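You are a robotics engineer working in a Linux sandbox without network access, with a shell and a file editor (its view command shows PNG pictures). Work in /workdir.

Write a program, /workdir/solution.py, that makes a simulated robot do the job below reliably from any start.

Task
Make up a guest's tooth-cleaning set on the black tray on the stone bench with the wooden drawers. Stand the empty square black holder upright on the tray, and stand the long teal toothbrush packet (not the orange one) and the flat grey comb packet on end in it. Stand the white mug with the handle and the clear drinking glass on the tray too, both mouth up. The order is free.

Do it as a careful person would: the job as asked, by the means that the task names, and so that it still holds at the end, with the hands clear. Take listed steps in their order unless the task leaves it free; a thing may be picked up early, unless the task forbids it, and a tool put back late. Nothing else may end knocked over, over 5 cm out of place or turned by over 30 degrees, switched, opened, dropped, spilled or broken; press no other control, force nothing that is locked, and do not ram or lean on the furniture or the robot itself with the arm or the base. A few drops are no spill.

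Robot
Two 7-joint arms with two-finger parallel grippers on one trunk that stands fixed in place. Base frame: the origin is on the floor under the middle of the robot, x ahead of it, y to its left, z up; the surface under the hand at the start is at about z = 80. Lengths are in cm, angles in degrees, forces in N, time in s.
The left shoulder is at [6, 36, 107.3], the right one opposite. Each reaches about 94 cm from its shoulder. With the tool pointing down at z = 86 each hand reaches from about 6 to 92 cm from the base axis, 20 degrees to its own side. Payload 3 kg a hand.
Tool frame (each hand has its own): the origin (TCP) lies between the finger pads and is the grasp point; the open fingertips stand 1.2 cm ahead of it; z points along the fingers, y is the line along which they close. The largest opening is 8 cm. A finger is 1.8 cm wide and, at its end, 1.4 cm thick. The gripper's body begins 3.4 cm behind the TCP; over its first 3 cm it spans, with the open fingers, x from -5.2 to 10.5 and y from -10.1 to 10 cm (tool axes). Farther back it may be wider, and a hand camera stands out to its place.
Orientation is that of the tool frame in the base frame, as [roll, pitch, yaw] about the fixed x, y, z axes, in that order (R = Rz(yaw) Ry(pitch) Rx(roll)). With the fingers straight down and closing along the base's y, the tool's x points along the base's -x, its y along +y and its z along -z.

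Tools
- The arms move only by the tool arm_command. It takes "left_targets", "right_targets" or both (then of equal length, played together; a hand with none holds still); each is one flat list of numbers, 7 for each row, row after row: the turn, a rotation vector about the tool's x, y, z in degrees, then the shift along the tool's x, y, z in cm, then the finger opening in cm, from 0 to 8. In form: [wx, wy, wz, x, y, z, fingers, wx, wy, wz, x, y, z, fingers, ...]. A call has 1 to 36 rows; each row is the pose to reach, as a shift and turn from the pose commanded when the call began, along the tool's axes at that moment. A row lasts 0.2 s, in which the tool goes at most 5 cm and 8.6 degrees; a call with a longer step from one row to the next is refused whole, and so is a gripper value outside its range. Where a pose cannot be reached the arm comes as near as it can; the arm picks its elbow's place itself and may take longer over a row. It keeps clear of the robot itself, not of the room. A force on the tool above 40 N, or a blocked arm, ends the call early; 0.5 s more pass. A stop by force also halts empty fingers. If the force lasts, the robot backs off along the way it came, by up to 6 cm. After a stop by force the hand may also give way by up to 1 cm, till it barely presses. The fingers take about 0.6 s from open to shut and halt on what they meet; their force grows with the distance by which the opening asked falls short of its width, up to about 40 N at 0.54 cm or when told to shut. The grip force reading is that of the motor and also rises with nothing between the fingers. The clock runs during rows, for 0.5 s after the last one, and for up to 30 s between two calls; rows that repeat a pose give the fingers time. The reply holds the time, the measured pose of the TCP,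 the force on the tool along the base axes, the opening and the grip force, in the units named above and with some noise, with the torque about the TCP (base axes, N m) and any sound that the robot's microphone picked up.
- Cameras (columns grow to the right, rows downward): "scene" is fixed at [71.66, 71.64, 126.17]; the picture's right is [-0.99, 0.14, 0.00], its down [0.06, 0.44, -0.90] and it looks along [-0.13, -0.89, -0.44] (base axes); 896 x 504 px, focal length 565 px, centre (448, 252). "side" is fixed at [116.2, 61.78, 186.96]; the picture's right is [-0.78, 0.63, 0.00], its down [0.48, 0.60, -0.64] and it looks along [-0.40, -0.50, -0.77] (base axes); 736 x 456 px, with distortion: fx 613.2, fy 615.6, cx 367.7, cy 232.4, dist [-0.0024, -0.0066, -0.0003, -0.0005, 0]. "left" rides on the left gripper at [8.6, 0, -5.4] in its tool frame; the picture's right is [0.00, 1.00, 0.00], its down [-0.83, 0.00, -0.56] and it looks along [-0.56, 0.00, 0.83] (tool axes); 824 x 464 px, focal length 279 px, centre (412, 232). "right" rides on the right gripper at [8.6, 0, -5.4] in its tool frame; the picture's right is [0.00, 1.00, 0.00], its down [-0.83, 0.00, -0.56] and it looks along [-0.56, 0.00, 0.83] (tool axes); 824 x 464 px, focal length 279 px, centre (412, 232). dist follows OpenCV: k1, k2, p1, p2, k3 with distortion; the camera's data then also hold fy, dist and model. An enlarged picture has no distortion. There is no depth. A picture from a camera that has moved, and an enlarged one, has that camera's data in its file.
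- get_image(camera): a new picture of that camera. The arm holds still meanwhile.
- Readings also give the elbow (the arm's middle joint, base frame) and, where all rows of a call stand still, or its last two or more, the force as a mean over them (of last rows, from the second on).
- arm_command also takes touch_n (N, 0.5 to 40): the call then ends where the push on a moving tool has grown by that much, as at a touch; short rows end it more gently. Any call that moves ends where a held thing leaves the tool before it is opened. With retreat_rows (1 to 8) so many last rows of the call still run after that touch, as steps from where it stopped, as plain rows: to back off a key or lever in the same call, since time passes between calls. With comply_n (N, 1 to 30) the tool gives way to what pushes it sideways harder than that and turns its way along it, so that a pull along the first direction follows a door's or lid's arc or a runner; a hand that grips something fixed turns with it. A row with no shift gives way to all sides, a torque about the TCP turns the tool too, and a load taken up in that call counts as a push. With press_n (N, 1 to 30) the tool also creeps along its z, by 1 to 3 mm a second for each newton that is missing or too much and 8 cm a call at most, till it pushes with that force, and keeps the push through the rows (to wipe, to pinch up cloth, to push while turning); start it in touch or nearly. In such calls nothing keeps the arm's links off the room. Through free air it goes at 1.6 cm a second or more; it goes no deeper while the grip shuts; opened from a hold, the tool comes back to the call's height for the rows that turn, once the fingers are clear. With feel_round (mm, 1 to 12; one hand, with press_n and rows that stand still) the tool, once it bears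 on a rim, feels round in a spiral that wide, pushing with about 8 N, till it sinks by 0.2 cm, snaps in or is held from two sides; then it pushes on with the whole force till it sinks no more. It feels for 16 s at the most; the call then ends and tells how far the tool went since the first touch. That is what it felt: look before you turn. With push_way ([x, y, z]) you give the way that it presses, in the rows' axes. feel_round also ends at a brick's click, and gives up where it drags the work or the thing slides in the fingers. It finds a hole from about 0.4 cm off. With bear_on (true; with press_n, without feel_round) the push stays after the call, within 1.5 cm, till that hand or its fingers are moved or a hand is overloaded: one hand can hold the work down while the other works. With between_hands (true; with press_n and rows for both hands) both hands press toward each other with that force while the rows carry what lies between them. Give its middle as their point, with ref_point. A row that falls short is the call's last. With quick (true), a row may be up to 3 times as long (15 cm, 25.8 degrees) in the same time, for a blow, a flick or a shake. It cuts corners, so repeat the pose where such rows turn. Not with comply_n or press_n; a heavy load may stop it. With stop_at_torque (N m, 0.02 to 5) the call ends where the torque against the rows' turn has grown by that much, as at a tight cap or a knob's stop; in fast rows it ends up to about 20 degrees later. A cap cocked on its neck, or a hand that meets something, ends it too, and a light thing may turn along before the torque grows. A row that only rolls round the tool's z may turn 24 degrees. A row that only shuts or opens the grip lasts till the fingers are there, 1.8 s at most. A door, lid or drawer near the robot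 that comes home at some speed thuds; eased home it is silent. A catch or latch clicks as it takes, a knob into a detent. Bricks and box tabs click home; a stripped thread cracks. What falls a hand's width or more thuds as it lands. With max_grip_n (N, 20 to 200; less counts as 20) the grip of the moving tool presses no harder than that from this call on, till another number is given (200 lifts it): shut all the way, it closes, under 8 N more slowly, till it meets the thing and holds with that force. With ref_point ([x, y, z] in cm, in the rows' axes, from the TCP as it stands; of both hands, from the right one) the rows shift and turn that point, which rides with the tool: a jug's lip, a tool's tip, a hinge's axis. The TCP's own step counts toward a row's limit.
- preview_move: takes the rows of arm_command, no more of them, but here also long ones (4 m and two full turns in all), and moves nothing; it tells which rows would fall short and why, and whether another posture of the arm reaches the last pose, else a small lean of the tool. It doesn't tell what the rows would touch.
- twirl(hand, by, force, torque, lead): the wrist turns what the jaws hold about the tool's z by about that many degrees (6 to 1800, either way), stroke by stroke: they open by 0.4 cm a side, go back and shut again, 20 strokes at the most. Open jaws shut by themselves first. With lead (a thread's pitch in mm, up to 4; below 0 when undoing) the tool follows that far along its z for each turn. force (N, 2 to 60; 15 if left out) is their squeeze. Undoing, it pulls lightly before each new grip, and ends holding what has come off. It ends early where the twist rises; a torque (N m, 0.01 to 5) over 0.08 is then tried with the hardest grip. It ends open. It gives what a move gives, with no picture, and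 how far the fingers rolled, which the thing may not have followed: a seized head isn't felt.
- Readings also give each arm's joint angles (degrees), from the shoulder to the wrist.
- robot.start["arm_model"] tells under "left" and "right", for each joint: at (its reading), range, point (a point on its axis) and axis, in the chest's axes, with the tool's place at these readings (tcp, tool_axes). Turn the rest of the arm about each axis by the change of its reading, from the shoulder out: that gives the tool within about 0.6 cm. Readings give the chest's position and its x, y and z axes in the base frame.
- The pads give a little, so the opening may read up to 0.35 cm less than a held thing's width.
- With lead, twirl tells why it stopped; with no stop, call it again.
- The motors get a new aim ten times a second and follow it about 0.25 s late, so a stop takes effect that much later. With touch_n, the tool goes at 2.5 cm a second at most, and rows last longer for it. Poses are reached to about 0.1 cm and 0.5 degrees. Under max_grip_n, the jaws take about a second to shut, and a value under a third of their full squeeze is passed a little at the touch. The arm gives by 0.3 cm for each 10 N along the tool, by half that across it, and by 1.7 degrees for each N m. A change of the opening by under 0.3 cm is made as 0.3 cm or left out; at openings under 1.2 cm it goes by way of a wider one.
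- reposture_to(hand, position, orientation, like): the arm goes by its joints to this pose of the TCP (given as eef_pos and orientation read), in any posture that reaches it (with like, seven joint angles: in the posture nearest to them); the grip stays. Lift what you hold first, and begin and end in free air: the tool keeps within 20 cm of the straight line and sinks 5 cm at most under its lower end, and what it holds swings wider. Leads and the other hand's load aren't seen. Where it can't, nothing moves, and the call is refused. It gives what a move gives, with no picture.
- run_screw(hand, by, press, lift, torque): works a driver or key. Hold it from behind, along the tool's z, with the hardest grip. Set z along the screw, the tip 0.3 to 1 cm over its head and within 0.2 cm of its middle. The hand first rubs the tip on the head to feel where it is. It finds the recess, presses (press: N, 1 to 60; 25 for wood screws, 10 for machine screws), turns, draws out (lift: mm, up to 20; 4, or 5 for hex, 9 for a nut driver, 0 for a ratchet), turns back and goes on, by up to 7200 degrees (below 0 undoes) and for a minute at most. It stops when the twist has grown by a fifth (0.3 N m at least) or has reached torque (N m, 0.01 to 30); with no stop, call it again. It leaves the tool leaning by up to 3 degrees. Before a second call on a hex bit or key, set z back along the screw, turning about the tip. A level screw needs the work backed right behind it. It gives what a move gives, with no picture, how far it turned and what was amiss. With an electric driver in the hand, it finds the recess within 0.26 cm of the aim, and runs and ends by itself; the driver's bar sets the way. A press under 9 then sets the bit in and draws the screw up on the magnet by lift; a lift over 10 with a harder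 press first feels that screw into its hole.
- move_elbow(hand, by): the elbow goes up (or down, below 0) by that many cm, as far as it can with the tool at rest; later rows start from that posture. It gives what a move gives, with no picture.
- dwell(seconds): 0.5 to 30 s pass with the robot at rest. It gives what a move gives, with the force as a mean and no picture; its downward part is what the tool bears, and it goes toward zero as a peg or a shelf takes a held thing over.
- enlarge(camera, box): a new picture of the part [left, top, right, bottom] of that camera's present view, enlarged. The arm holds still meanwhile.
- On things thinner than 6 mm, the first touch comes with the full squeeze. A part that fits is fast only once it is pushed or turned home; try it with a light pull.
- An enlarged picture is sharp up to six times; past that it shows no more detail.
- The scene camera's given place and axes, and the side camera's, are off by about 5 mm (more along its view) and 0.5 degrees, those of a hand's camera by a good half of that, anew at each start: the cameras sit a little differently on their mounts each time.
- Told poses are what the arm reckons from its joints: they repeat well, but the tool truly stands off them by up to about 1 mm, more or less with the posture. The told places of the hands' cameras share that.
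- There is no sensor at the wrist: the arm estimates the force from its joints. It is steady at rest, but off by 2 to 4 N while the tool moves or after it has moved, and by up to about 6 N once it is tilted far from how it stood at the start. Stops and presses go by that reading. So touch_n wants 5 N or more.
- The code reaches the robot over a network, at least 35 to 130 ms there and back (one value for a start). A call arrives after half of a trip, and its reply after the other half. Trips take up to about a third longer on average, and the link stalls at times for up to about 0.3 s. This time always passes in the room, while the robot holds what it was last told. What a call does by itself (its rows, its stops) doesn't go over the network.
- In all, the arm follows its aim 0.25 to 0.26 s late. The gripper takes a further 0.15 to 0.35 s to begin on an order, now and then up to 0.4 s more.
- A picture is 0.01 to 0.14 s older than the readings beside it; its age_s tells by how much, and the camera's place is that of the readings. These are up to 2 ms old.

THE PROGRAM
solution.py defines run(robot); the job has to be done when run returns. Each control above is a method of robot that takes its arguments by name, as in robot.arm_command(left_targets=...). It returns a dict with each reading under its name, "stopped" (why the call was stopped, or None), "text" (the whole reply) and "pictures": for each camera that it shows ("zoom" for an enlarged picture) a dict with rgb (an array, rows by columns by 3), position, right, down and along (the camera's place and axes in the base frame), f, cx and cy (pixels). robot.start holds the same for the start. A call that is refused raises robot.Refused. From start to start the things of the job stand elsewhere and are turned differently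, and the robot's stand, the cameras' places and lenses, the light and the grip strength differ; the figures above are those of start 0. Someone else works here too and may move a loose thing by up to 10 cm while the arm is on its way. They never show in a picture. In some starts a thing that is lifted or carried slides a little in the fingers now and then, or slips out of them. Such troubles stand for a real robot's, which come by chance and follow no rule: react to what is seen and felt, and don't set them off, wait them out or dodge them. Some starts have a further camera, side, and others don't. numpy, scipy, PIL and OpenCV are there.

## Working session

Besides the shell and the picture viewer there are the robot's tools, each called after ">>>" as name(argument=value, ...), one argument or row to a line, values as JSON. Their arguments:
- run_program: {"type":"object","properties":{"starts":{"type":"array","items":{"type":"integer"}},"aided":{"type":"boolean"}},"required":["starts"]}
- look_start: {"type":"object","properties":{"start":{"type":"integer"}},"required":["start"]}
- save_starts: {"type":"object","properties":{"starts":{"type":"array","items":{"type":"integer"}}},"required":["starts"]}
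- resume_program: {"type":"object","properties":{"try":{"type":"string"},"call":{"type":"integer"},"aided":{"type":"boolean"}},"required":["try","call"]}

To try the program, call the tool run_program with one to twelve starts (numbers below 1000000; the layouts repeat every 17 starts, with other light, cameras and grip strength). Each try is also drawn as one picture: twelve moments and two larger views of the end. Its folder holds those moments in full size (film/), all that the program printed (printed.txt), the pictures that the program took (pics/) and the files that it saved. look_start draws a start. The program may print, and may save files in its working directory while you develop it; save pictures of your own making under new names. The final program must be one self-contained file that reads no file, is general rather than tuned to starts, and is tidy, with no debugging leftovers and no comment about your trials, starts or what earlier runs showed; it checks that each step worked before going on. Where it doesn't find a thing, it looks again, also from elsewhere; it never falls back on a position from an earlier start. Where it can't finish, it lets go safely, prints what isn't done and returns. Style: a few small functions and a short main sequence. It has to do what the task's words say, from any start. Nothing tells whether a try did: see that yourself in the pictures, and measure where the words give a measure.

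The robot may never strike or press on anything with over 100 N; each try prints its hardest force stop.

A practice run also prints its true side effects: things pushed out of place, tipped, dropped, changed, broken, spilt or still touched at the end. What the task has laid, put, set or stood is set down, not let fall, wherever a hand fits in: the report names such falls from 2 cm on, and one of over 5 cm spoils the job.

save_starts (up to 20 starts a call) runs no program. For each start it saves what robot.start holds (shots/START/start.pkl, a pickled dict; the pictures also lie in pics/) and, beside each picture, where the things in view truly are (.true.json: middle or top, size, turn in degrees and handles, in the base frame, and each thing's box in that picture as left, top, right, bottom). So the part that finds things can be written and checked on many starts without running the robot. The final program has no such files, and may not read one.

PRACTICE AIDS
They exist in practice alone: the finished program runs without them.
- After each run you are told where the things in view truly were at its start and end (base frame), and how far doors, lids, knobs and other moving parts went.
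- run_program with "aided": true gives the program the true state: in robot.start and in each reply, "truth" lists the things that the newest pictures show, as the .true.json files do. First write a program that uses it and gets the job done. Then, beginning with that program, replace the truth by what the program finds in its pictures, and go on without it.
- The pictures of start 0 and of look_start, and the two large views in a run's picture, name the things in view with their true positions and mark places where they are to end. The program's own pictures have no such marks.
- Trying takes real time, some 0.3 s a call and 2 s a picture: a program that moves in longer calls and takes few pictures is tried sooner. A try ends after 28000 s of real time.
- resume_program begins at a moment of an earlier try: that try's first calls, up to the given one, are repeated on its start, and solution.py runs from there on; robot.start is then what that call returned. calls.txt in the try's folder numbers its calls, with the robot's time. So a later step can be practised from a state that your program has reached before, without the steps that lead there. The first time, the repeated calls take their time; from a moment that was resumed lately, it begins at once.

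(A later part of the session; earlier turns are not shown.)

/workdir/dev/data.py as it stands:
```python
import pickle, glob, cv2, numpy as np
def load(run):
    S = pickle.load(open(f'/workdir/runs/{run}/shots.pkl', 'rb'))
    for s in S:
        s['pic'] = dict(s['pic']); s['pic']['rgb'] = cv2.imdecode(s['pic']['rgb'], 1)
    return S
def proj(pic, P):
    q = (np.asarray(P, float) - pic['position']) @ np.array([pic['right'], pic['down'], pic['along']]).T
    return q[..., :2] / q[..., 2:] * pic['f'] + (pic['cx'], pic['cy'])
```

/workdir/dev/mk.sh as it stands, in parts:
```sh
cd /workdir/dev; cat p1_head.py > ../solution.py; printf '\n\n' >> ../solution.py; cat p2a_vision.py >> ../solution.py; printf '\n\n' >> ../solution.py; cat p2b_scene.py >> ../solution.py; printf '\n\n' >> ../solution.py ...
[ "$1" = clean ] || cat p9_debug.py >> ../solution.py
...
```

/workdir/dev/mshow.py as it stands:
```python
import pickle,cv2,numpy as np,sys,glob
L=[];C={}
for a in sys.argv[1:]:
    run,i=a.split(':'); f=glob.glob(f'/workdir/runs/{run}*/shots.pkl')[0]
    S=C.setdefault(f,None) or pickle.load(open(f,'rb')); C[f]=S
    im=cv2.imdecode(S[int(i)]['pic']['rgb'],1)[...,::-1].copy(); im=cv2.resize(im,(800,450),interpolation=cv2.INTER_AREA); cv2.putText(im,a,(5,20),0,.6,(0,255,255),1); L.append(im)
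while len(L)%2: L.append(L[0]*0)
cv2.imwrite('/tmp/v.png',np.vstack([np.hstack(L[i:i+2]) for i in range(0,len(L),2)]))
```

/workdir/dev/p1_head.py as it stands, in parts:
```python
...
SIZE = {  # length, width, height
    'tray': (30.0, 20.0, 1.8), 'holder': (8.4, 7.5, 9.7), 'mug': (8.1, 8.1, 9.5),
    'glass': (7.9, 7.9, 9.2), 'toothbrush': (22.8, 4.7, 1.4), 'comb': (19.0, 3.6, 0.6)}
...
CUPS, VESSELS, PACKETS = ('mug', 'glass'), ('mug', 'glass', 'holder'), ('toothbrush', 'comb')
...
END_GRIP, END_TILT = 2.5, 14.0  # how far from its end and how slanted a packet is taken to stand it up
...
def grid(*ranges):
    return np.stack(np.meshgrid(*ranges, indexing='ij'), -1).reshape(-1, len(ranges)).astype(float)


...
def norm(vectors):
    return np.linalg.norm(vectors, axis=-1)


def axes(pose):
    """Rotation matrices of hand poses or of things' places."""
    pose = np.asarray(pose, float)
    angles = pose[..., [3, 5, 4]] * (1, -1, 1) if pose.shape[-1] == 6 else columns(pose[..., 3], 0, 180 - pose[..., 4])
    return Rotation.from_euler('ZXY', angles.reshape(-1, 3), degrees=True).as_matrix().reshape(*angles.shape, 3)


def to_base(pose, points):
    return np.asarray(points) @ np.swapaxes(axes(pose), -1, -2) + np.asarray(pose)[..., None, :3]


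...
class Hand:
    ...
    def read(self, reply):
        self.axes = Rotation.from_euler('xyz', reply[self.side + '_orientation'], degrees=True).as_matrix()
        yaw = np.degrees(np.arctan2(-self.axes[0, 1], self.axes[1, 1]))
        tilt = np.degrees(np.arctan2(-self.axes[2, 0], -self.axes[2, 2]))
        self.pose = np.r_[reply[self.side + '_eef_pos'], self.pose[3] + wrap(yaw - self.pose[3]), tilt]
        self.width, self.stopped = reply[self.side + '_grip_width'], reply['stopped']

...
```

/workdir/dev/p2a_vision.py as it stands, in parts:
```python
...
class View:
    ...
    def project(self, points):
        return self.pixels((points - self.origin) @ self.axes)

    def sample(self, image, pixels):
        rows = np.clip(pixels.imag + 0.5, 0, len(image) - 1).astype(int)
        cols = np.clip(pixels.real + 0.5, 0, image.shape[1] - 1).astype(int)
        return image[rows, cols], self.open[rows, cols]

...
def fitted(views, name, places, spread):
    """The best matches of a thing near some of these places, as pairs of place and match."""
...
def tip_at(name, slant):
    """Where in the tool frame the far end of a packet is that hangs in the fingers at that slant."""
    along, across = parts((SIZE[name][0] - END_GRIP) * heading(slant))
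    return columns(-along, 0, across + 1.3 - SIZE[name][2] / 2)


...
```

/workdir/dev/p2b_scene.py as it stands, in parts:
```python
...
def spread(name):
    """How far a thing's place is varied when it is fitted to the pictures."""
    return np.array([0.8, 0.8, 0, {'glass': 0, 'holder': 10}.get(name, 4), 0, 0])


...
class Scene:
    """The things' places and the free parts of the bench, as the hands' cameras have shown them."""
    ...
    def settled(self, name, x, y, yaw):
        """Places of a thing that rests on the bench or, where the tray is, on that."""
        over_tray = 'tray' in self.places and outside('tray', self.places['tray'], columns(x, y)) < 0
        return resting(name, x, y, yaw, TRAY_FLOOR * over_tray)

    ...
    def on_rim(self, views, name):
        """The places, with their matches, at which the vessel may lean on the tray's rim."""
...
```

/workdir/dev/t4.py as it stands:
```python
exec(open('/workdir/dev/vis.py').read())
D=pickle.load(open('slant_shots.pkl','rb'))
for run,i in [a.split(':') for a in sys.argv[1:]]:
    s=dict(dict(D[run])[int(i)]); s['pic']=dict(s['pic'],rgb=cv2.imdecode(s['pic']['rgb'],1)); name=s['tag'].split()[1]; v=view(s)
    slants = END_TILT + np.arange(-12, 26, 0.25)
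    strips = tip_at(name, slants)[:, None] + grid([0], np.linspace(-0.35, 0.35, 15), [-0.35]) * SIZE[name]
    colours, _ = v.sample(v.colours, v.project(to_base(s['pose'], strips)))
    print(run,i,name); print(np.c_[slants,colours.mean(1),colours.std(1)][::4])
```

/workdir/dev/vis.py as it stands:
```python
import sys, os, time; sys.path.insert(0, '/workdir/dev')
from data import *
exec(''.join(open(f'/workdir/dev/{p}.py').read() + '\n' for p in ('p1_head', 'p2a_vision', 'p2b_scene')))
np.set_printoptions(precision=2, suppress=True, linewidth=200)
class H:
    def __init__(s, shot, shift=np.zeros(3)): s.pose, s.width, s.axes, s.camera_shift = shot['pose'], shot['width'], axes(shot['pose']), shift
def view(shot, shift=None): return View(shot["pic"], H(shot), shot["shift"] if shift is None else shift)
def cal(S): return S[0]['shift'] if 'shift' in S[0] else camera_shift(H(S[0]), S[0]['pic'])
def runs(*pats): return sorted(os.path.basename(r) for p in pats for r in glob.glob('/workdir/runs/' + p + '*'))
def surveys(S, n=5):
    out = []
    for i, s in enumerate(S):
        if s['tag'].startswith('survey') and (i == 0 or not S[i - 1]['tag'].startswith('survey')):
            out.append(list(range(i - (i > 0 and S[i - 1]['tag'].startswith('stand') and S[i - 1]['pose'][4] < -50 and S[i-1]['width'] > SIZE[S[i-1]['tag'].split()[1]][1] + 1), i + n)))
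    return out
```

View /tmp/v.png

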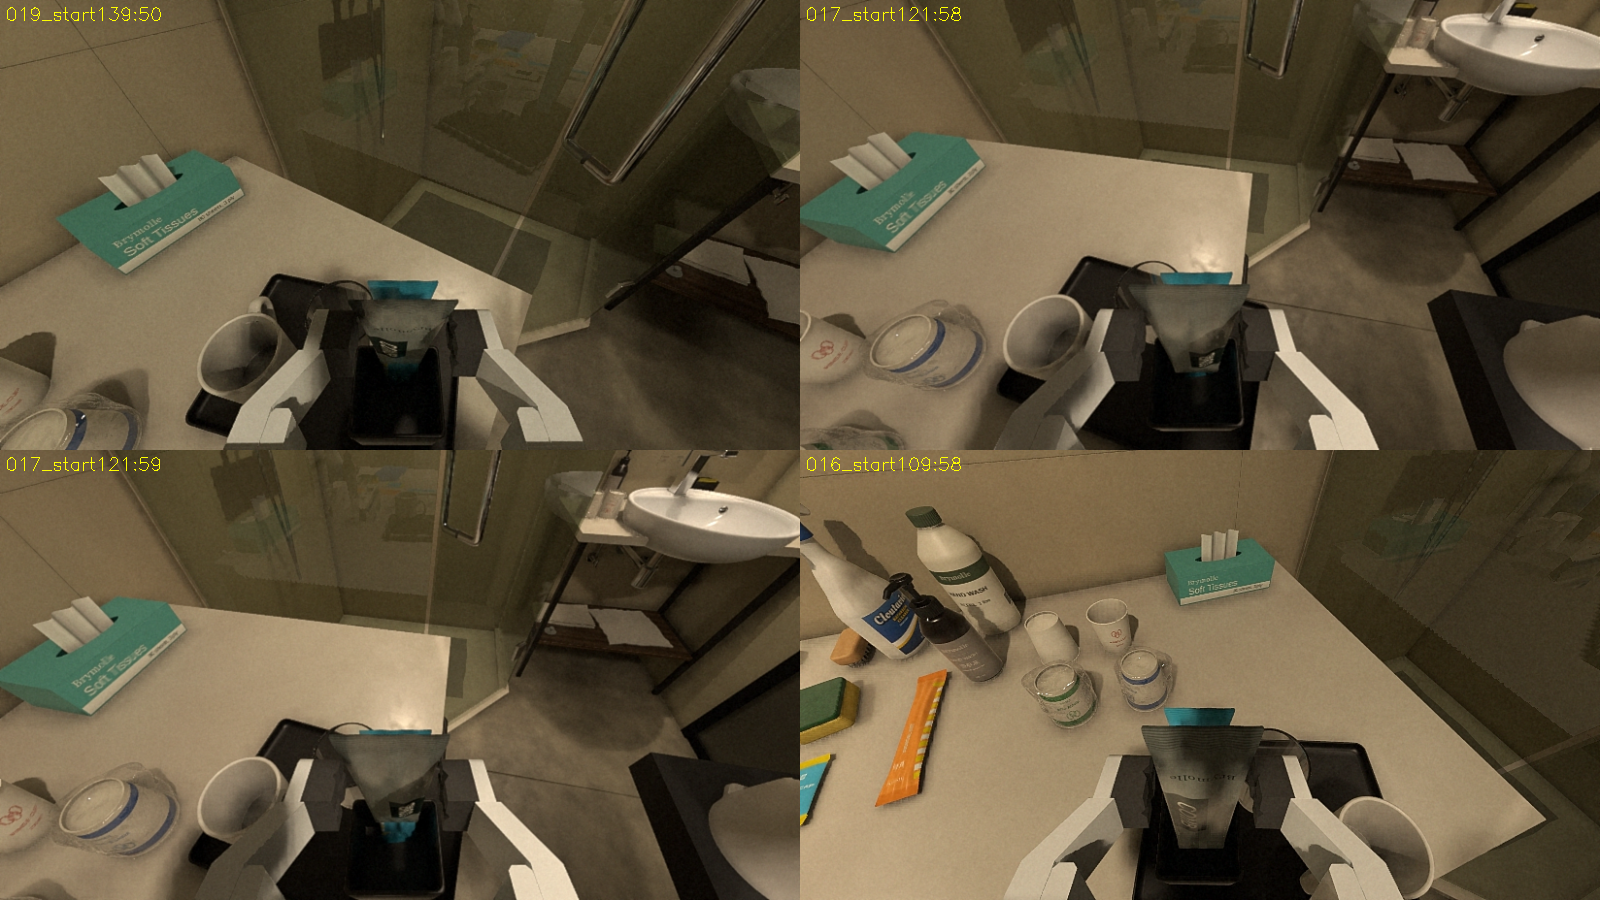

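```bash
cd /workdir/dev; export OMP_NUM_THREADS=1; cat > t5.py <<'E'
exec(open('/workdir/dev/vis.py').read())
D=pickle.load(open('slant_shots.pkl','rb')); out=[]
slants = END_TILT + np.arange(-12, 26, 0.25)
for run,L in D.items():
    for i,s in L:
        s=dict(s); s['pic']=dict(s['pic'],rgb=cv2.imdecode(s['pic']['rgb'],1)); name=n=s['tag'].split()[1]; v=view(s)
        strips = tip_at(name, slants)[:, None] + grid([0], np.linspace(-0.35, 0.35, 15), [-0.35]) * SIZE[name]
        colours, _ = v.sample(v.colours, v.project(to_base(s['pose'], strips)))
        rel=(s['places'][n][:3]-s['pose'][:3])@axes(s['pose']); d=s['raw'][n]['tilt']-90
        c=np.degrees(np.arctan2(rel[2]-1.3+SIZE[n][2]/2,-rel[0])); t=min((90+s['pose'][4]+d,90+s['pose'][4]-d),key=lambda t:abs(t-c))
        tip=rel+SIZE[n][0]/2*np.array([-np.cos(np.radians(t)),0,np.sin(np.radians(t))])
        out.append((run,i,n,colours,t,tip,c))
pickle.dump(out,open('slant_strips.pkl','wb'))
E
python t5.py
cat > t6.py <<'E'
exec(open('/workdir/dev/vis.py').read())
out=pickle.load(open('slant_strips.pkl','rb')); slants = END_TILT + np.arange(-12, 26, 0.25)
def est(colours,n,w,veto):
    signal = colours @ ((0, 2, 0) if n == 'toothbrush' else w)
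    m=signal.mean(1)
    steps = np.array([(signal[i + 2:i + 12].min(0) - signal[i - 5:i - 1].max(0)).mean() * (not veto or m[i+2:].min() > m[i-5:i-1].max()+veto) for i in range(5, len(slants) - 12)])
    k=np.argmax(steps); rest=np.where(abs(np.arange(len(steps))-k)>10,steps,-1).max()
    return slants[5+k], steps[k], rest
for w,veto in (((1,0,0),0),((1,-1,0),0),((1,-1,0),0.1),((1,-1.5,0),0.1),((1,-2,0),0.1),((1,-1,-1),0.1)):
    print('==',w,veto); R=[]
    for run,i,n,colours,t,tip,c in out:
        e,s,rest=est(colours,n,w,veto); err=(tip_at(n,e)-tip)[2]
        R.append((n=='comb',s,s-rest,err))
        if s<0.35 or s-rest<0.15 or abs(err)>1: print(run,i,n,e,round(t,1),round(c,1),round(s,2),round(rest,2),round(err,2))
    R=np.array(R); print([ (np.percentile(R[R[:,0]==c,1],[0,5,50]),R[R[:,0]==c,3].mean(),R[R[:,0]==c,3].std()) for c in (0,1)])
E
python t6.py
```

```text
== (1, 0, 0) 0
015_start59 42 comb 19.5 18.9 22.1 0.36 0.27 -0.14
015_start66 47 toothbrush 17.0 17.9 18.3 0.46 0.37 -0.27
016_start100 39 toothbrush 21.75 24.5 23.6 0.44 0.36 -0.72
017_start121 57 comb 17.5 20.2 24.0 0.37 0.2 -1.09
017_start121 58 comb 22.0 20.4 24.0 0.28 0.26 0.12
017_start121 59 comb 16.75 21.0 24.1 0.31 0.23 -1.44
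019_start139 50 comb 4.25 22.9 25.5 0.8 0.43 -5.57
019_start139 51 comb 24.25 23.3 24.5 0.27 0.25 0.01
019_start139 52 comb 5.5 23.2 24.8 0.73 0.33 -5.18
019_start139 53 comb 24.5 23.3 24.8 0.32 0.26 0.05
[(array([0.44, 0.56, 0.8 ]), np.float64(-0.3010756967172118), np.float64(0.2896249122248172)), (array([0.27, 0.37, 0.93]), np.float64(-0.1250801723605838), np.float64(0.8301687115452999))]
== (1, -1, 0) 0
015_start66 47 toothbrush 17.0 17.9 18.3 0.46 0.37 -0.27
016_start100 39 toothbrush 21.75 24.5 23.6 0.44 0.36 -0.72
016_start103 56 comb 15.25 14.0 15.8 0.91 0.81 0.11
017_start117 56 comb 15.5 14.0 17.7 0.93 0.83 -0.12
017_start121 57 comb 19.5 20.2 24.0 0.3 0.16 -0.54
017_start121 59 comb 18.75 21.0 24.1 0.33 0.23 -0.89
019_start139 50 comb 4.25 22.9 25.5 0.94 0.54 -5.57
019_start139 51 comb 24.25 23.3 24.5 0.5 0.42 0.01
019_start139 52 comb 5.5 23.2 24.8 0.79 0.52 -5.18
019_start139 53 comb 24.5 23.3 24.8 0.49 0.41 0.05
[(array([0.44, 0.56, 0.8 ]), np.float64(-0.3010756967172118), np.float64(0.2896249122248172)), (array([0.3 , 0.6 , 0.97]), np.float64(-0.09259927143357531), np.float64(0.8180039437267572))]
== (1, -1, 0) 0.1
015_start66 47 toothbrush 17.0 17.9 18.3 0.46 0.37 -0.27
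016_start100 39 toothbrush 21.75 24.5 23.6 0.44 0.36 -0.72
016_start103 46 toothbrush 15.0 14.0 14.8 0.44 0.36 0.29
016_start103 56 comb 15.25 14.0 15.8 0.91 0.81 0.11
017_start117 56 comb 15.5 14.0 17.7 0.93 0.83 -0.12
017_start121 57 comb 19.5 20.2 24.0 0.3 0.16 -0.54
017_start121 59 comb 18.75 21.0 24.1 0.33 0.23 -0.89
019_start139 50 comb 23.75 22.9 25.5 0.54 0.42 -0.15
019_start139 51 comb 24.25 23.3 24.5 0.5 0.42 0.01
019_start139 52 comb 24.25 23.2 24.8 0.52 0.41 0.01
019_start139 53 comb 24.5 23.3 24.8 0.49 0.41 0.05
[(array([0.44, 0.49, 0.8 ]), np.float64(-0.3109103986241879), np.float64(0.28618988798604694)), (array([0.3 , 0.53, 0.97]), np.float64(0.02281308124016117), np.float64(0.21876671980920986))]
== (1, -1.5, 0) 0.1
015_start66 47 toothbrush 17.0 17.9 18.3 0.46 0.37 -0.27
016_start100 39 toothbrush 21.75 24.5 23.6 0.44 0.36 -0.72
016_start103 46 toothbrush 15.0 14.0 14.8 0.44 0.36 0.29
016_start103 56 comb 15.25 14.0 15.8 0.91 0.84 0.11
017_start117 56 comb 15.5 14.0 17.7 0.94 0.86 -0.12
017_start121 59 comb 21.5 21.0 24.1 0.41 0.33 -0.14
019_start139 51 comb 24.25 23.3 24.5 0.6 0.5 0.01
019_start139 53 comb 24.5 23.3 24.8 0.56 0.49 0.05
[(array([0.44, 0.49, 0.8 ]), np.float64(-0.3109103986241879), np.float64(0.28618988798604694)), (array([0.41, 0.63, 1.  ]), np.float64(0.036700412025231735), np.float64(0.18898393245253667))]
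== (1, -2, 0) 0.1
015_start66 47 toothbrush 17.0 17.9 18.3 0.46 0.37 -0.27
016_start100 39 toothbrush 21.75 24.5 23.6 0.44 0.36 -0.72
016_start103 46 toothbrush 15.0 14.0 14.8 0.44 0.36 0.29
016_start103 56 comb 15.25 14.0 15.8 0.9 0.87 0.11
017_start117 56 comb 15.5 14.0 17.7 0.95 0.9 -0.12
019_start139 51 comb 24.25 23.3 24.5 0.7 0.57 0.01
019_start139 53 comb 24.5 23.3 24.8 0.64 0.56 0.05
[(array([0.44, 0.49, 0.8 ]), np.float64(-0.3109103986241879), np.float64(0.28618988798604694)), (array([0.6 , 0.72, 1.03]), np.float64(0.04253010708820317), np.float64(0.1866008598830675))]
== (1, -1, -1) 0.1
015_start66 47 toothbrush 17.0 17.9 18.3 0.46 0.37 -0.27
016_start100 39 toothbrush 21.75 24.5 23.6 0.44 0.36 -0.72
016_start103 46 toothbrush 15.0 14.0 14.8 0.44 0.36 0.29
016_start103 56 comb 4.0 14.0 15.8 1.06 1.0 -3.08
017_start117 56 comb 4.75 14.0 17.7 1.07 0.98 -3.16
017_start121 59 comb 21.5 21.0 24.1 0.38 0.34 -0.14
019_start139 51 comb 24.25 23.3 24.5 0.54 0.43 0.01
019_start139 53 comb 24.5 23.3 24.8 0.51 0.42 0.05
[(array([0.44, 0.49, 0.8 ]), np.float64(-0.3109103986241879), np.float64(0.28618988798604694)), (array([0.35, 0.58, 1.07]), np.float64(-0.040076708241031885), np.float64(0.4982791945604761))]
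```

```bash
cd /workdir/dev; export OMP_NUM_THREADS=1; python t4.py 016_start103:56 | head -20; python mshow.py 016_start103:56 017_start117:56 016_start103:46 016_start100:39
```

```text
016_start103 56 comb
[[ 2.   -2.29  0.02  0.23  0.05  0.03  0.03]
 [ 3.   -2.29  0.02  0.23  0.05  0.04  0.03]
 [ 4.   -1.95 -0.03  0.15  0.11  0.03  0.03]
 [ 5.   -0.83 -0.04 -0.03  0.05  0.01  0.01]
 [ 6.   -1.47 -0.07 -0.1   0.11  0.02  0.03]
 [ 7.   -1.04 -0.02  0.01  0.42  0.03  0.03]
 [ 8.   -0.97 -0.03  0.04  0.54  0.01  0.02]
 [ 9.   -1.07 -0.03  0.04  0.5   0.01  0.02]
 [10.   -1.19 -0.01  0.01  0.47  0.02  0.02]
 [11.   -1.33  0.    0.02  0.38  0.02  0.02]
 [12.   -1.69  0.01  0.01  0.14  0.02  0.03]
 [13.   -1.89  0.04  0.06  0.05  0.02  0.04]
 [14.   -1.91  0.01  0.06  0.04  0.02  0.04]
 [15.   -1.58 -0.01 -0.02  0.06  0.02  0.02]
 [16.   -0.83  0.01 -0.06  0.03  0.01  0.01]
 [17.   -0.7   0.01 -0.06  0.01  0.01  0.01]
 [18.   -0.66  0.01 -0.06  0.03  0.    0.01]
 [19.   -0.66  0.01 -0.06  0.03  0.    0.01]
 [20.   -0.81  0.01 -0.08  0.14  0.01  0.02]
```

View /tmp/v.png

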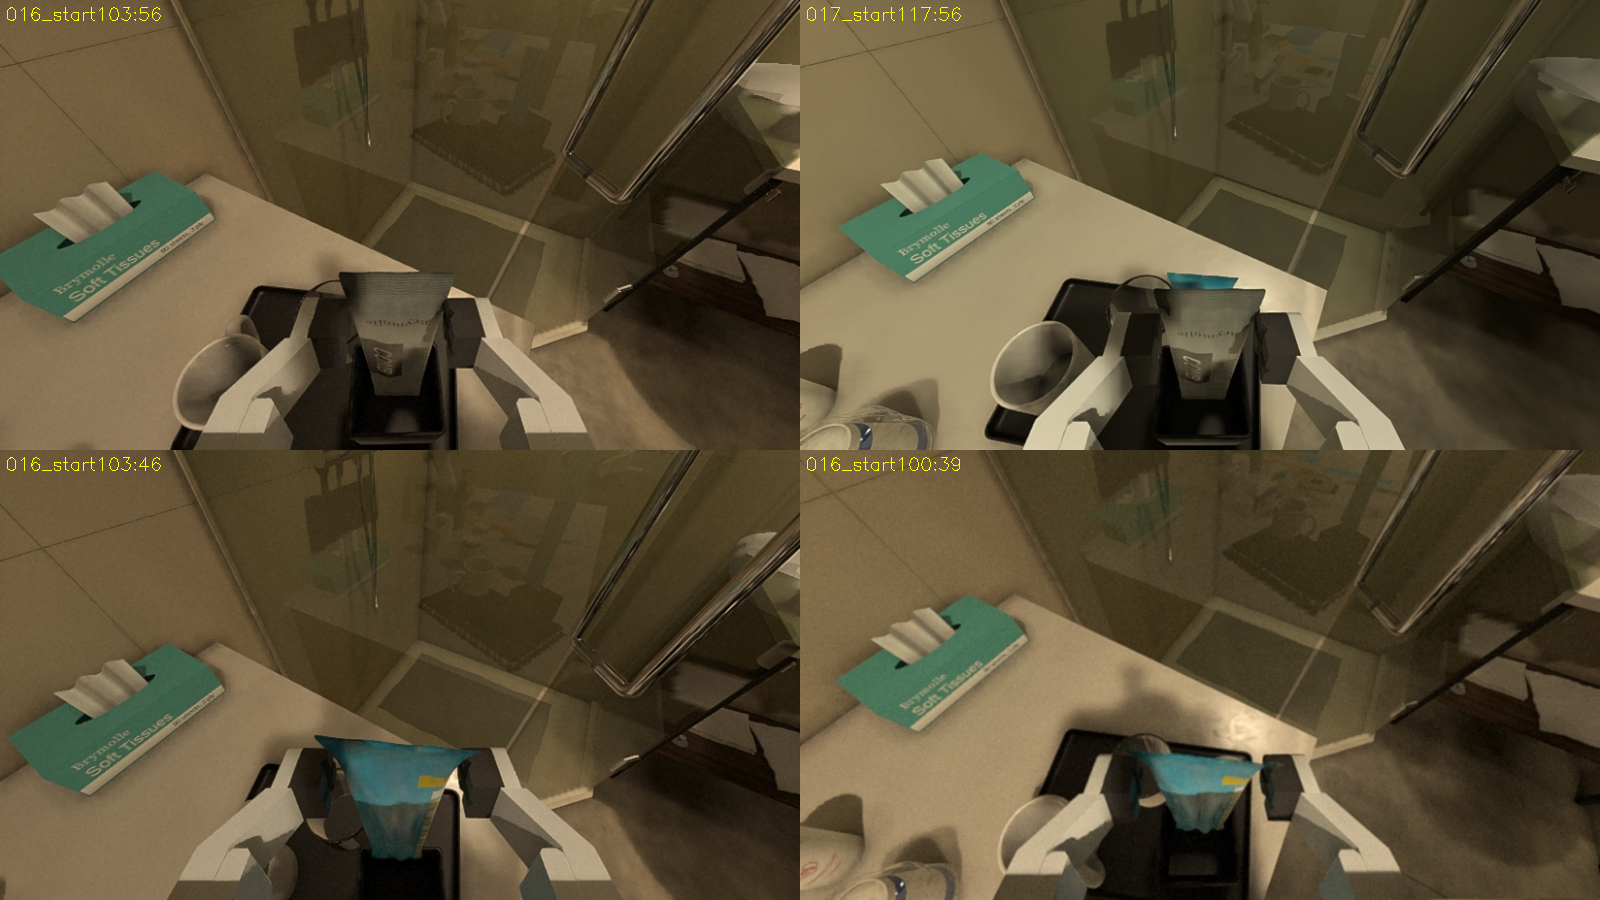

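```bash
cd /workdir/dev; export OMP_NUM_THREADS=1; cat > t6.py <<'E'
exec(open('/workdir/dev/vis.py').read())
out=pickle.load(open('slant_strips.pkl','rb')); slants = END_TILT + np.arange(-12, 26, 0.25)
print(np.percentile([o[4] for o in out],[0,2,50,98,100]))
def est(colours,n,mode):
    signal = colours @ ((0, 2, 0) if n == 'toothbrush' else (1,-2,0))
    m=signal.mean(1)
    I=range(5, len(slants) - 12)
    loc = np.array([(signal[i + 2:i + 12].min(0) - signal[i - 5:i - 1].max(0)).mean() for i in I])
    glo = np.array([m[i+2:].min() - m[i-5:i-1].max() for i in I])
    steps={'glo':glo,'min':np.minimum(loc,glo),'mean':(loc+glo)/2,'min2':np.minimum(loc,1.5*glo)}[mode]
    k=np.argmax(steps); rest=np.where(abs(np.arange(len(steps))-k)>10,steps,-1).max()
    return slants[5+k], steps[k], rest
for mode in ('glo','min','mean','min2'):
    print('==',mode); R=[]
    for run,i,n,colours,t,tip,c in out:
        e,s,rest=est(colours,n,mode); err=(tip_at(n,e)-tip)[2]
        R.append((n=='comb',s,s-rest,err))
        if s<0.3 or s-rest<0.15 or abs(err)>1: print(run,i,n,e,round(t,1),round(c,1),round(s,2),round(rest,2),round(err,2))
    R=np.array(R); print([ (np.percentile(R[R[:,0]==c,1],[0,5,50]),R[R[:,0]==c,3].mean().round(2),R[R[:,0]==c,3].std().round(2)) for c in (0,1)])
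E
python t6.py
```

```text
[13.7 13.8 14.2 23.3 24.7]
== glo
014_start43 39 toothbrush 14.75 14.0 15.8 0.33 0.31 0.01
014_start47 32 toothbrush 13.75 13.8 15.2 0.32 0.3 -0.2
014_start49 39 toothbrush 15.5 14.0 17.0 0.36 0.33 0.14
014_start49 40 toothbrush 28.5 17.9 16.9 0.37 0.3 3.67
014_start50 32 toothbrush 13.75 14.0 15.5 0.29 0.25 -0.31
014_start51 39 toothbrush 16.5 17.0 18.0 0.28 -0.01 -0.4
014_start52 39 toothbrush 27.25 13.8 15.6 0.33 0.25 4.29
014_start54 39 toothbrush 13.75 14.2 15.5 0.38 0.25 -0.38
015_start56 32 toothbrush 30.5 17.2 19.0 0.36 0.32 3.76
015_start56 33 toothbrush 15.75 17.5 18.5 0.35 0.32 -0.99
015_start57 43 toothbrush 12.5 14.0 15.4 0.25 0.2 -0.72
015_start58 40 toothbrush 15.5 17.5 17.3 0.33 0.24 -0.7
015_start60 39 toothbrush 13.0 13.8 14.7 0.3 0.28 -0.41
015_start63 44 toothbrush 18.25 20.6 22.3 0.77 0.18 -1.07
015_start64 32 toothbrush 12.5 14.1 16.1 0.28 0.27 -0.85
015_start66 46 toothbrush 27.25 16.0 17.7 0.33 0.29 3.53
015_start66 47 toothbrush 28.0 17.9 18.3 0.37 0.27 3.32
016_start100 39 toothbrush 31.75 24.5 23.6 0.38 0.25 2.44
016_start101 39 toothbrush 35.75 14.1 15.3 0.29 0.28 6.7
016_start102 47 toothbrush 31.5 18.8 18.6 0.27 0.26 4.15
016_start103 46 toothbrush 28.5 14.0 14.8 0.36 0.16 4.72
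016_start105 53 toothbrush 13.25 14.1 15.3 0.32 0.26 -0.47
016_start107 55 toothbrush 30.75 19.0 21.5 0.39 0.26 3.25
016_start108 44 toothbrush 15.75 17.0 18.6 0.37 0.34 -0.78
016_start109 47 toothbrush 29.0 16.5 18.4 0.22 0.22 3.61
016_start111 53 toothbrush 26.5 14.0 16.6 0.27 0.26 3.74
017_start115 39 toothbrush 29.0 15.2 14.8 0.43 0.3 4.4
017_start117 46 toothbrush 14.75 13.8 16.6 0.35 0.34 -0.01
017_start118 39 toothbrush 35.5 13.9 15.6 0.27 0.24 6.66
017_start119 67 toothbrush 29.75 14.0 15.7 0.34 0.29 4.91
017_start120 55 toothbrush 20.75 21.5 24.0 0.35 0.31 -0.61
017_start121 33 toothbrush 19.75 21.9 24.2 0.68 0.26 -1.08
018_start122 39 toothbrush 13.0 13.8 15.1 0.25 0.24 -0.46
018_start124 54 toothbrush 13.25 13.8 14.4 0.34 0.33 -0.28
018_start125 32 toothbrush 12.25 13.9 15.0 0.32 0.21 -0.77
018_start126 47 toothbrush 33.75 22.1 23.3 0.27 0.27 3.46
018_start127 39 toothbrush 14.0 13.8 16.4 0.32 0.2 -0.33
018_start128 39 toothbrush 14.25 13.8 15.5 0.36 0.22 -0.12
018_start60 40 toothbrush 15.5 16.2 18.1 0.24 0.24 -0.58
019_start132 32 toothbrush 30.0 14.2 15.7 0.28 0.25 5.0
019_start134 46 toothbrush 15.5 14.1 16.0 0.43 0.35 0.22
019_start135 32 toothbrush 29.25 14.0 14.2 0.34 0.2 4.89
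019_start137 39 toothbrush 13.5 13.9 15.7 0.32 0.22 -0.45
019_start138 39 toothbrush 22.5 24.7 26.7 0.75 0.21 -1.06
019_start139 39 toothbrush 16.0 15.9 17.6 0.27 0.21 -0.36
019_start139 40 toothbrush 28.75 17.5 17.5 0.34 0.34 3.52
019_start139 51 comb 24.25 23.3 24.5 0.7 0.63 0.01
019_start139 53 comb 24.25 23.3 24.8 0.69 0.61 -0.01
[(array([0.22, 0.27, 0.43]), np.float64(0.58), np.float64(2.0)), (array([0.69, 0.76, 1.02]), np.float64(0.04), np.float64(0.19))]
== min
014_start43 39 toothbrush 14.75 14.0 15.8 0.33 0.31 0.01
014_start47 32 toothbrush 13.75 13.8 15.2 0.32 0.29 -0.2
014_start49 39 toothbrush 15.5 14.0 17.0 0.36 0.33 0.14
014_start49 40 toothbrush 28.5 17.9 16.9 0.37 0.3 3.67
014_start50 32 toothbrush 13.75 14.0 15.5 0.29 0.25 -0.31
014_start51 39 toothbrush 16.5 17.0 18.0 0.28 -0.03 -0.4
014_start52 39 toothbrush 27.25 13.8 15.6 0.33 0.25 4.29
015_start56 32 toothbrush 16.0 17.2 19.0 0.32 0.25 -0.95
015_start56 33 toothbrush 15.75 17.5 18.5 0.35 0.27 -0.99
015_start57 43 toothbrush 12.5 14.0 15.4 0.25 0.2 -0.72
015_start58 40 toothbrush 15.5 17.5 17.3 0.33 0.22 -0.7
015_start60 39 toothbrush 13.0 13.8 14.7 0.3 0.24 -0.41
015_start63 44 toothbrush 18.25 20.6 22.3 0.77 0.12 -1.07
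015_start64 32 toothbrush 12.5 14.1 16.1 0.28 0.22 -0.85
015_start66 46 toothbrush 27.25 16.0 17.7 0.33 0.29 3.53
015_start66 47 toothbrush 28.0 17.9 18.3 0.37 0.27 3.32
016_start100 39 toothbrush 31.75 24.5 23.6 0.36 0.24 2.44
016_start101 39 toothbrush 13.25 14.1 15.3 0.26 0.26 -0.51
016_start102 47 toothbrush 31.5 18.8 18.6 0.27 0.26 4.15
016_start103 46 toothbrush 28.5 14.0 14.8 0.36 0.16 4.72
016_start105 53 toothbrush 13.25 14.1 15.3 0.32 0.25 -0.47
016_start107 55 toothbrush 30.5 19.0 21.5 0.32 0.26 3.18
016_start108 44 toothbrush 15.75 17.0 18.6 0.34 0.27 -0.78
016_start109 47 toothbrush 16.25 16.5 18.4 0.22 0.2 -0.55
016_start111 53 toothbrush 31.0 14.0 16.6 0.26 0.25 5.14
017_start115 39 toothbrush 28.75 15.2 14.8 0.42 0.3 4.32
017_start117 46 toothbrush 14.75 13.8 16.6 0.35 0.34 -0.01
017_start118 39 toothbrush 35.75 13.9 15.6 0.24 0.22 6.74
017_start119 67 toothbrush 29.75 14.0 15.7 0.33 0.29 4.91
017_start120 55 toothbrush 21.0 21.5 24.0 0.34 0.27 -0.53
017_start121 33 toothbrush 19.75 21.9 24.2 0.63 0.17 -1.08
018_start122 39 toothbrush 13.0 13.8 15.1 0.25 0.19 -0.46
018_start124 54 toothbrush 13.25 13.8 14.4 0.34 0.33 -0.28
018_start125 32 toothbrush 12.25 13.9 15.0 0.32 0.2 -0.77
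018_start126 47 toothbrush 20.5 22.1 23.3 0.26 0.19 -0.71
018_start127 39 toothbrush 14.0 13.8 16.4 0.32 0.17 -0.33
018_start60 40 toothbrush 15.5 16.2 18.1 0.24 0.19 -0.58
019_start132 32 toothbrush 30.0 14.2 15.7 0.25 0.25 5.0
019_start134 46 toothbrush 15.5 14.1 16.0 0.43 0.35 0.22
019_start135 32 toothbrush 29.25 14.0 14.2 0.34 0.2 4.89
019_start137 39 toothbrush 13.5 13.9 15.7 0.32 0.19 -0.45
019_start139 39 toothbrush 16.0 15.9 17.6 0.27 0.16 -0.36
019_start139 40 toothbrush 15.5 17.5 17.5 0.34 0.29 -0.82
019_start139 51 comb 24.25 23.3 24.5 0.7 0.57 0.01
019_start139 53 comb 24.25 23.3 24.8 0.62 0.56 -0.01
[(array([0.22, 0.25, 0.42]), np.float64(0.32), np.float64(1.81)), (array([0.6 , 0.72, 1.02]), np.float64(0.04), np.float64(0.19))]
== mean
014_start43 39 toothbrush 15.25 14.0 15.8 0.43 0.31 0.18
014_start49 39 toothbrush 15.75 14.0 17.0 0.45 0.33 0.22
014_start49 40 toothbrush 15.75 17.9 16.9 0.46 0.37 -0.51
014_start52 39 toothbrush 14.5 13.8 15.6 0.45 0.33 0.08
015_start63 44 toothbrush 18.25 20.6 22.3 0.79 0.15 -1.07
015_start66 46 toothbrush 17.0 16.0 17.7 0.34 0.33 0.17
015_start66 47 toothbrush 28.0 17.9 18.3 0.37 0.33 3.32
016_start100 39 toothbrush 31.75 24.5 23.6 0.37 0.3 2.44
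016_start102 47 toothbrush 17.75 18.8 18.6 0.37 0.27 -0.27
016_start103 46 toothbrush 28.5 14.0 14.8 0.36 0.33 4.72
016_start111 53 toothbrush 14.5 14.0 16.6 0.4 0.26 -0.24
017_start115 39 toothbrush 13.25 15.2 14.8 0.53 0.43 -0.79
017_start117 46 toothbrush 15.0 13.8 16.6 0.43 0.34 0.08
019_start135 32 toothbrush 13.75 14.0 14.2 0.49 0.34 -0.21
019_start139 51 comb 24.25 23.3 24.5 0.7 0.6 0.01
019_start139 53 comb 24.25 23.3 24.8 0.66 0.59 -0.01
[(array([0.34, 0.37, 0.56]), np.float64(-0.21), np.float64(0.77)), (array([0.66, 0.73, 1.03]), np.float64(0.04), np.float64(0.19))]
== min2
014_start49 39 toothbrush 15.75 14.0 17.0 0.47 0.33 0.22
014_start49 40 toothbrush 15.5 17.9 16.9 0.44 0.37 -0.59
014_start52 39 toothbrush 14.25 13.8 15.6 0.37 0.33 -0.0
015_start60 39 toothbrush 13.25 13.8 14.7 0.38 0.24 -0.33
015_start66 46 toothbrush 16.75 16.0 17.7 0.4 0.33 0.09
015_start66 47 toothbrush 28.0 17.9 18.3 0.37 0.36 3.32
016_start100 39 toothbrush 31.75 24.5 23.6 0.36 0.33 2.44
016_start101 39 toothbrush 13.25 14.1 15.3 0.4 0.26 -0.51
016_start102 47 toothbrush 17.75 18.8 18.6 0.38 0.27 -0.27
016_start103 46 toothbrush 28.5 14.0 14.8 0.36 0.17 4.72
016_start107 55 toothbrush 18.0 19.0 21.5 0.37 0.32 -0.85
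016_start109 47 toothbrush 16.25 16.5 18.4 0.33 0.2 -0.55
016_start111 53 toothbrush 14.25 14.0 16.6 0.34 0.26 -0.32
017_start115 39 toothbrush 28.75 15.2 14.8 0.42 0.39 4.32
017_start117 46 toothbrush 15.0 13.8 16.6 0.47 0.34 0.08
017_start118 39 toothbrush 13.0 13.9 15.6 0.28 0.24 -0.56
017_start119 67 toothbrush 14.0 14.0 15.7 0.43 0.34 -0.25
019_start132 32 toothbrush 13.5 14.2 15.7 0.37 0.25 -0.41
019_start135 32 toothbrush 29.25 14.0 14.2 0.34 0.26 4.89
019_start139 51 comb 24.25 23.3 24.5 0.7 0.57 0.01
019_start139 53 comb 24.5 23.3 24.8 0.64 0.56 0.05
[(array([0.28, 0.35, 0.53]), np.float64(-0.14), np.float64(1.07)), (array([0.6 , 0.72, 1.03]), np.float64(0.04), np.float64(0.19))]
```

```bash
cd /workdir/dev; export OMP_NUM_THREADS=1; cat > t6.py <<'E'
exec(open('/workdir/dev/vis.py').read())
out=pickle.load(open('slant_strips.pkl','rb')); slants = END_TILT + np.arange(-12, 26, 0.25)
def est(colours,n,mode):
    signal = colours @ ((0, 2, 0) if n == 'toothbrush' else (1,-2,0))
    m=signal.mean(1); span=12 if n=='toothbrush' else 200
    I=range(5, len(slants) - 12)
    loc = np.array([(signal[i + 2:i + span].min(0) - signal[i - 5:i - 1].max(0)).mean() for i in I])
    glo = np.array([m[i+2:i+span].min() - m[i-5:i-1].max() for i in I])
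    steps={'rows':glo,'cols':loc}[mode]
    k=np.argmax(steps); r=np.where(abs(np.arange(len(steps))-k)>10,steps,-1)
    return slants[5+k], steps[k], r.max(), slants[5+r.argmax()]
for mode in ('rows','cols'):
    print('==',mode); R=[]
    for run,i,n,colours,t,tip,c in out:
        e,s,rest,at=est(colours,n,mode); err=(tip_at(n,e)-tip)[2]
        R.append((n=='comb',s,s-rest,err))
        if s<0.3 or s-rest<0.15 or abs(err)>1: print(run,i,n,e,round(t,1),round(c,1),round(s,2),round(rest,2),at,round(err,2))
    R=np.array(R); print([ (np.percentile(R[R[:,0]==c,1],[0,5,50]),R[R[:,0]==c,3].mean().round(2),R[R[:,0]==c,3].std().round(2)) for c in (0,1)])
E
python t6.py | head -40
```

```text
== rows
016_start100 39 toothbrush 21.75 24.5 23.6 0.47 0.38 31.75 -0.72
019_start139 51 comb 24.25 23.3 24.5 0.7 0.63 31.25 0.01
019_start139 53 comb 24.25 23.3 24.8 0.69 0.61 31.25 -0.01
[(array([0.47, 0.62, 0.96]), np.float64(-0.3), np.float64(0.29)), (array([0.69, 0.76, 1.02]), np.float64(0.04), np.float64(0.19))]
== cols
015_start66 47 toothbrush 17.0 17.9 18.3 0.46 0.37 28.0 -0.27
016_start100 39 toothbrush 21.75 24.5 23.6 0.44 0.36 31.75 -0.72
019_start139 51 comb 31.25 23.3 24.5 0.56 0.41 24.25 1.79
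019_start139 53 comb 31.25 23.3 24.8 0.55 0.39 24.25 1.77
[(array([0.44, 0.56, 0.8 ]), np.float64(-0.3), np.float64(0.29)), (array([0.52, 0.63, 0.96]), np.float64(0.07), np.float64(0.32))]
```

```bash
cd /workdir/dev; export OMP_NUM_THREADS=1; python - <<'E'
s=open('p2a_vision.py').read()
old=s[s.index("    signal = colours @ ((0, 2, 0)"):]
new='''    tint, span = ((0, 2, 0), 12) if name == 'toothbrush' else ((1, -2, 0), len(slants))  # teal end, or grey all along
    signal = colours.mean(1) @ tint
    steps = [signal[i + 2:i + span].min() - signal[i - 5:i - 1].max() for i in range(5, len(slants) - 12)]
    return slants[5 + np.argmax(steps)] if max(steps) > 0.3 else None
'''
s=s.replace(old,new); open('p2a_vision.py','w').write(s)
E
awk 'length>120' p2a_vision.py; python ev_slant.py | tail -12; cat ev_survey.py
```

```text
016_start100 39 toothbrush 21.75 24.5 [-8.03  0.03  4.11]
016_start109 57 comb 16.0 13.9 [-6.55  0.06  2.99]
016_start109 58 comb 16.0 18.3 [-6.53  0.04  2.93]
017_start112 71 comb 16.5 14.4 [-6.53  0.09  3.07]
018_start127 49 comb 15.75 13.7 [-6.78 -0.08  2.98]
018_start128 49 comb 16.0 13.8 [-6.86 -0.06  2.89]
019_start130 56 comb 19.0 17.0 [-6.56 -0.04  3.4 ]
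019_start139 50 comb 25.0 22.9 [-6.51 -0.02  4.1 ]
0 0 50 mean [ 0.27  0.03 -0.05 -0.21] sd [0.84 0.3  0.09 0.26]
0 16 37 mean [-0.41 -0.   -0.01 -0.42] sd [1.11 0.26 0.06 0.3 ]
1 0 53 mean [1.13 0.05 0.03 0.09] sd [0.63 0.2  0.07 0.17]
1 16 39 mean [ 0.52 -0.02 -0.01 -0.03] sd [1.18 0.22 0.05 0.19]
exec(open('/workdir/dev/vis.py').read())
acc={}
for run in runs(*sys.argv[1:]):
    S=load(run); sc=Scene({})
    for k,g in enumerate(surveys(S)):
        V=[view(S[i]) for i in g]; last=S[g[-1]]; t=time.time()
        sc.find_all(V,sc.places); acc.setdefault('t',[]).append(time.time()-t)
        for name in SIZE:
            tr=last['places'][name]; standing=name in PACKETS and 30<last['raw'][name]['tilt']<150
            if name not in sc.places: print(run,k,name,'MISSING',tr[:4],standing); continue
            p=sc.places[name]; d=norm(p[:2]-tr[:2]); e=abs(wrap(p[3]-tr[3],360 if name=='mug' else 180))*(name!='glass' and not standing)
            th=model(name,True) if name in sc.standing else model(name)
            score=match(V,th,p[None],1)[0]
            acc.setdefault(name+'*'*standing,[]).append((score,d,e))
            if d>.8+standing or e>15 or standing!=(name in sc.standing): print(run,k,name,round(score,2),p,tr[:4],standing)
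print('t',np.mean(acc.pop('t')))
for key,v in acc.items():
    v=np.array(v); print(key,len(v),'score',np.percentile(v[:,0],[0,10,50]),'err',np.percentile(v[:,1],[50,90,100]),'yaw',np.percentile(v[:,2],[50,90,100]))
```

```bash
cd /workdir/runs; grep -o -H -E '(mu|gl|ho) 0\.[0-9]+ LEAN [0-9]+ [0-9./]+( BAD)?( tilt [0-9.]+)?' 01[6-9]*/log.txt; grep -c . 019_start130/log.txt; grep -E 'survey|STEP' 019_start130/log.txt | cut -c1-220
```

```text
016_start101/log.txt:gl 0.37 LEAN 15 0.3/0 tilt 16
016_start103/log.txt:mu 0.36 LEAN 25 0.1/3 tilt 24
016_start104/log.txt:ho 0.29 LEAN 13 0.2/1 tilt 11
016_start107/log.txt:ho 0.34 LEAN 15 0.2/2 tilt 12
016_start107/log.txt:ho 0.38 LEAN 14 0.1/0 tilt 12
019_start130/log.txt:gl 0.16 LEAN 9 1.8/0 BAD
63
survey 5 53.0 -62.0 tr 0.40 0.3/0 | ho 0.29 0.3/0 | mu 0.29 0.2/1 | gl 0.41 0.2/0 | to 0.24 0.3/1 | co 0.32 0.2/1 17.8s
STEP carry right mug grasp [71.4 -2.9 88.1  4.1  0. ] goal [ 74.3 -48.3  85.2 260.    0. ] z 89.0 0.6s
survey 13 53.0 -61.0 tr 0.28 0.4/0 | ho 0.31 0.3/1 | mu 0.35 0.5/1 | gl 0.40 0.1/0 | to 0.23 0.2/1 | co 0.31 0.2/0 7.7s
STEP carry right glass grasp [57.9  5.3 87.8  0.   0. ] goal [ 63.8 -52.3  85.    0.    0. ] z 88.9 0.4s
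survey 21 53.0 -61.0 tr 0.26 0.3/0 | ho 0.30 0.2/1 | mu 0.35 0.4/0 | gl 0.35 0.3/0 | to 0.23 0.3/0 | co 0.30 0.3/0 5.6s
STEP carry right holder grasp [76.   4.2 88.3 -1.  12. ] goal [ 58.5 -43.3  85.2 -10.    0. ] z 89.1 0.3s
survey 28 53.0 -61.0 tr 0.26 0.3/0 | ho 0.32 0.3/0 | mu 0.36 0.4/2 | gl 0.33 0.3/0 | to 0.38 0.4/1 | co 0.41 0.2/1 7.0s
STEP carry right holder grasp [69.9 -7.5 88.3 -0.8  0. ] goal [ 58.4 -43.3  85.2 190.    0. ] z 89.1 0.5s
survey 36 53.0 -61.0 tr 0.24 0.4/0 | ho 0.33 0.4/1 | mu 0.36 0.4/0 | gl 0.28 0.3/0 | to 0.38 0.5/1 | co 0.40 0.2/0 7.4s
STEP carry left toothbrush grasp [69.  24.7 81.4  2.7  0. ] goal [69.  -6.  80.7 60.   0. ] z 85.0 1.1s
survey 43 53.0 -61.0 tr 0.25 0.3/0 | ho 0.33 0.4/0 | mu 0.35 0.4/1 | gl 0.29 0.3/0 | to 0.44 0.1/0 | co 0.42 0.2/1 5.4s
STEP stand_packet right toothbrush grasp [ 64.4 -14.1  81.5  59.8  14. ] goal [ 68.6 -21.  103.3  95.  -76. ] z 84.5 0.0s
survey 53 53.0 -61.0 tr 0.18 0.3/0 | ho 0.21 0.2/0 | mu 0.30 0.4/1 | gl 0.16 0.3/0 | to* 0.38 0.2/0 tilt 88 | co 0.42 0.3/0 7.5s
STEP stand_packet right comb grasp [58.  15.8 81.5 -0.4 14. ] goal [ 66.5 -25.   99.5  95.  -76. ] z 84.5 0.0s
survey 64 53.0 -62.0 tr 0.19 0.2/0 | ho 0.22 0.4/1 | mu 0.32 0.4/0 | gl 0.16 LEAN 9 1.8/0 BAD | to* 0.29 0.1/0 tilt 62 | co* 0.27 1.1/0 tilt 63 6.3s
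```

```bash
cd /workdir/dev; export OMP_NUM_THREADS=1; cat > t7.py <<'E'
exec(open('/workdir/dev/vis.py').read())
for run in sys.argv[1:]:
    S=load(run); sc=Scene({}); G=surveys(S)
    for k,g in enumerate(G):
        last=S[g[-1]]; lean_=[n for n in VESSELS if 3<last['raw'][n]['tilt']<60]
        if not lean_ and k<len(G)-2: continue
        V=[view(S[i]) for i in g]; sc.front=53; sc.end=-62; sc.places={'tray':last['places']['tray']}
        sc.front=58 if S[4]['places']['toothbrush'][0]>71 else 53; sc.end=-80
        for n in lean_ or VESSELS:
            tr=last['places'][n]; near=lambda f:max([(round(s,3),round(norm(p[4:]))) for p,s in f if norm(p[:2]-tr[:2])<3],default=(0,0))
            a=near(fitted(V,n,sc.settled(n,*tr[[0,1,3]])[None].repeat(3,0),spread(n))); b=near(sc.on_rim(V,n))
            if lean_ or b[0]+0.02>a[0]-0.03: print(run,k,n,last['raw'][n]['tilt'],'flat',a[0],'lean',round(b[0]+.02,3),b[1],flush=True)
E
python t7.py 016_start101 016_start103 016_start104 016_start107 019_start130 019_start131 019_start132 019_start133 019_start134 & python t7.py 019_start135 019_start137 019_start138 019_start139 018_start122 018_start123 018_start124 018_start125 018_start126; wait
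```

```text
016_start101 2 glass 16 flat 0.196 lean 0.37 15
016_start103 1 mug 24 flat 0.142 lean 0.357 25
019_start137 5 holder 0 flat 0.213 lean 0.184 17
019_start137 6 holder 0 flat 0.189 lean 0.187 8
016_start104 3 holder 11 flat 0.195 lean 0.283 13
016_start107 4 holder 12 flat 0.277 lean 0.393 13
016_start107 5 holder 12 flat 0.275 lean 0.373 13
```

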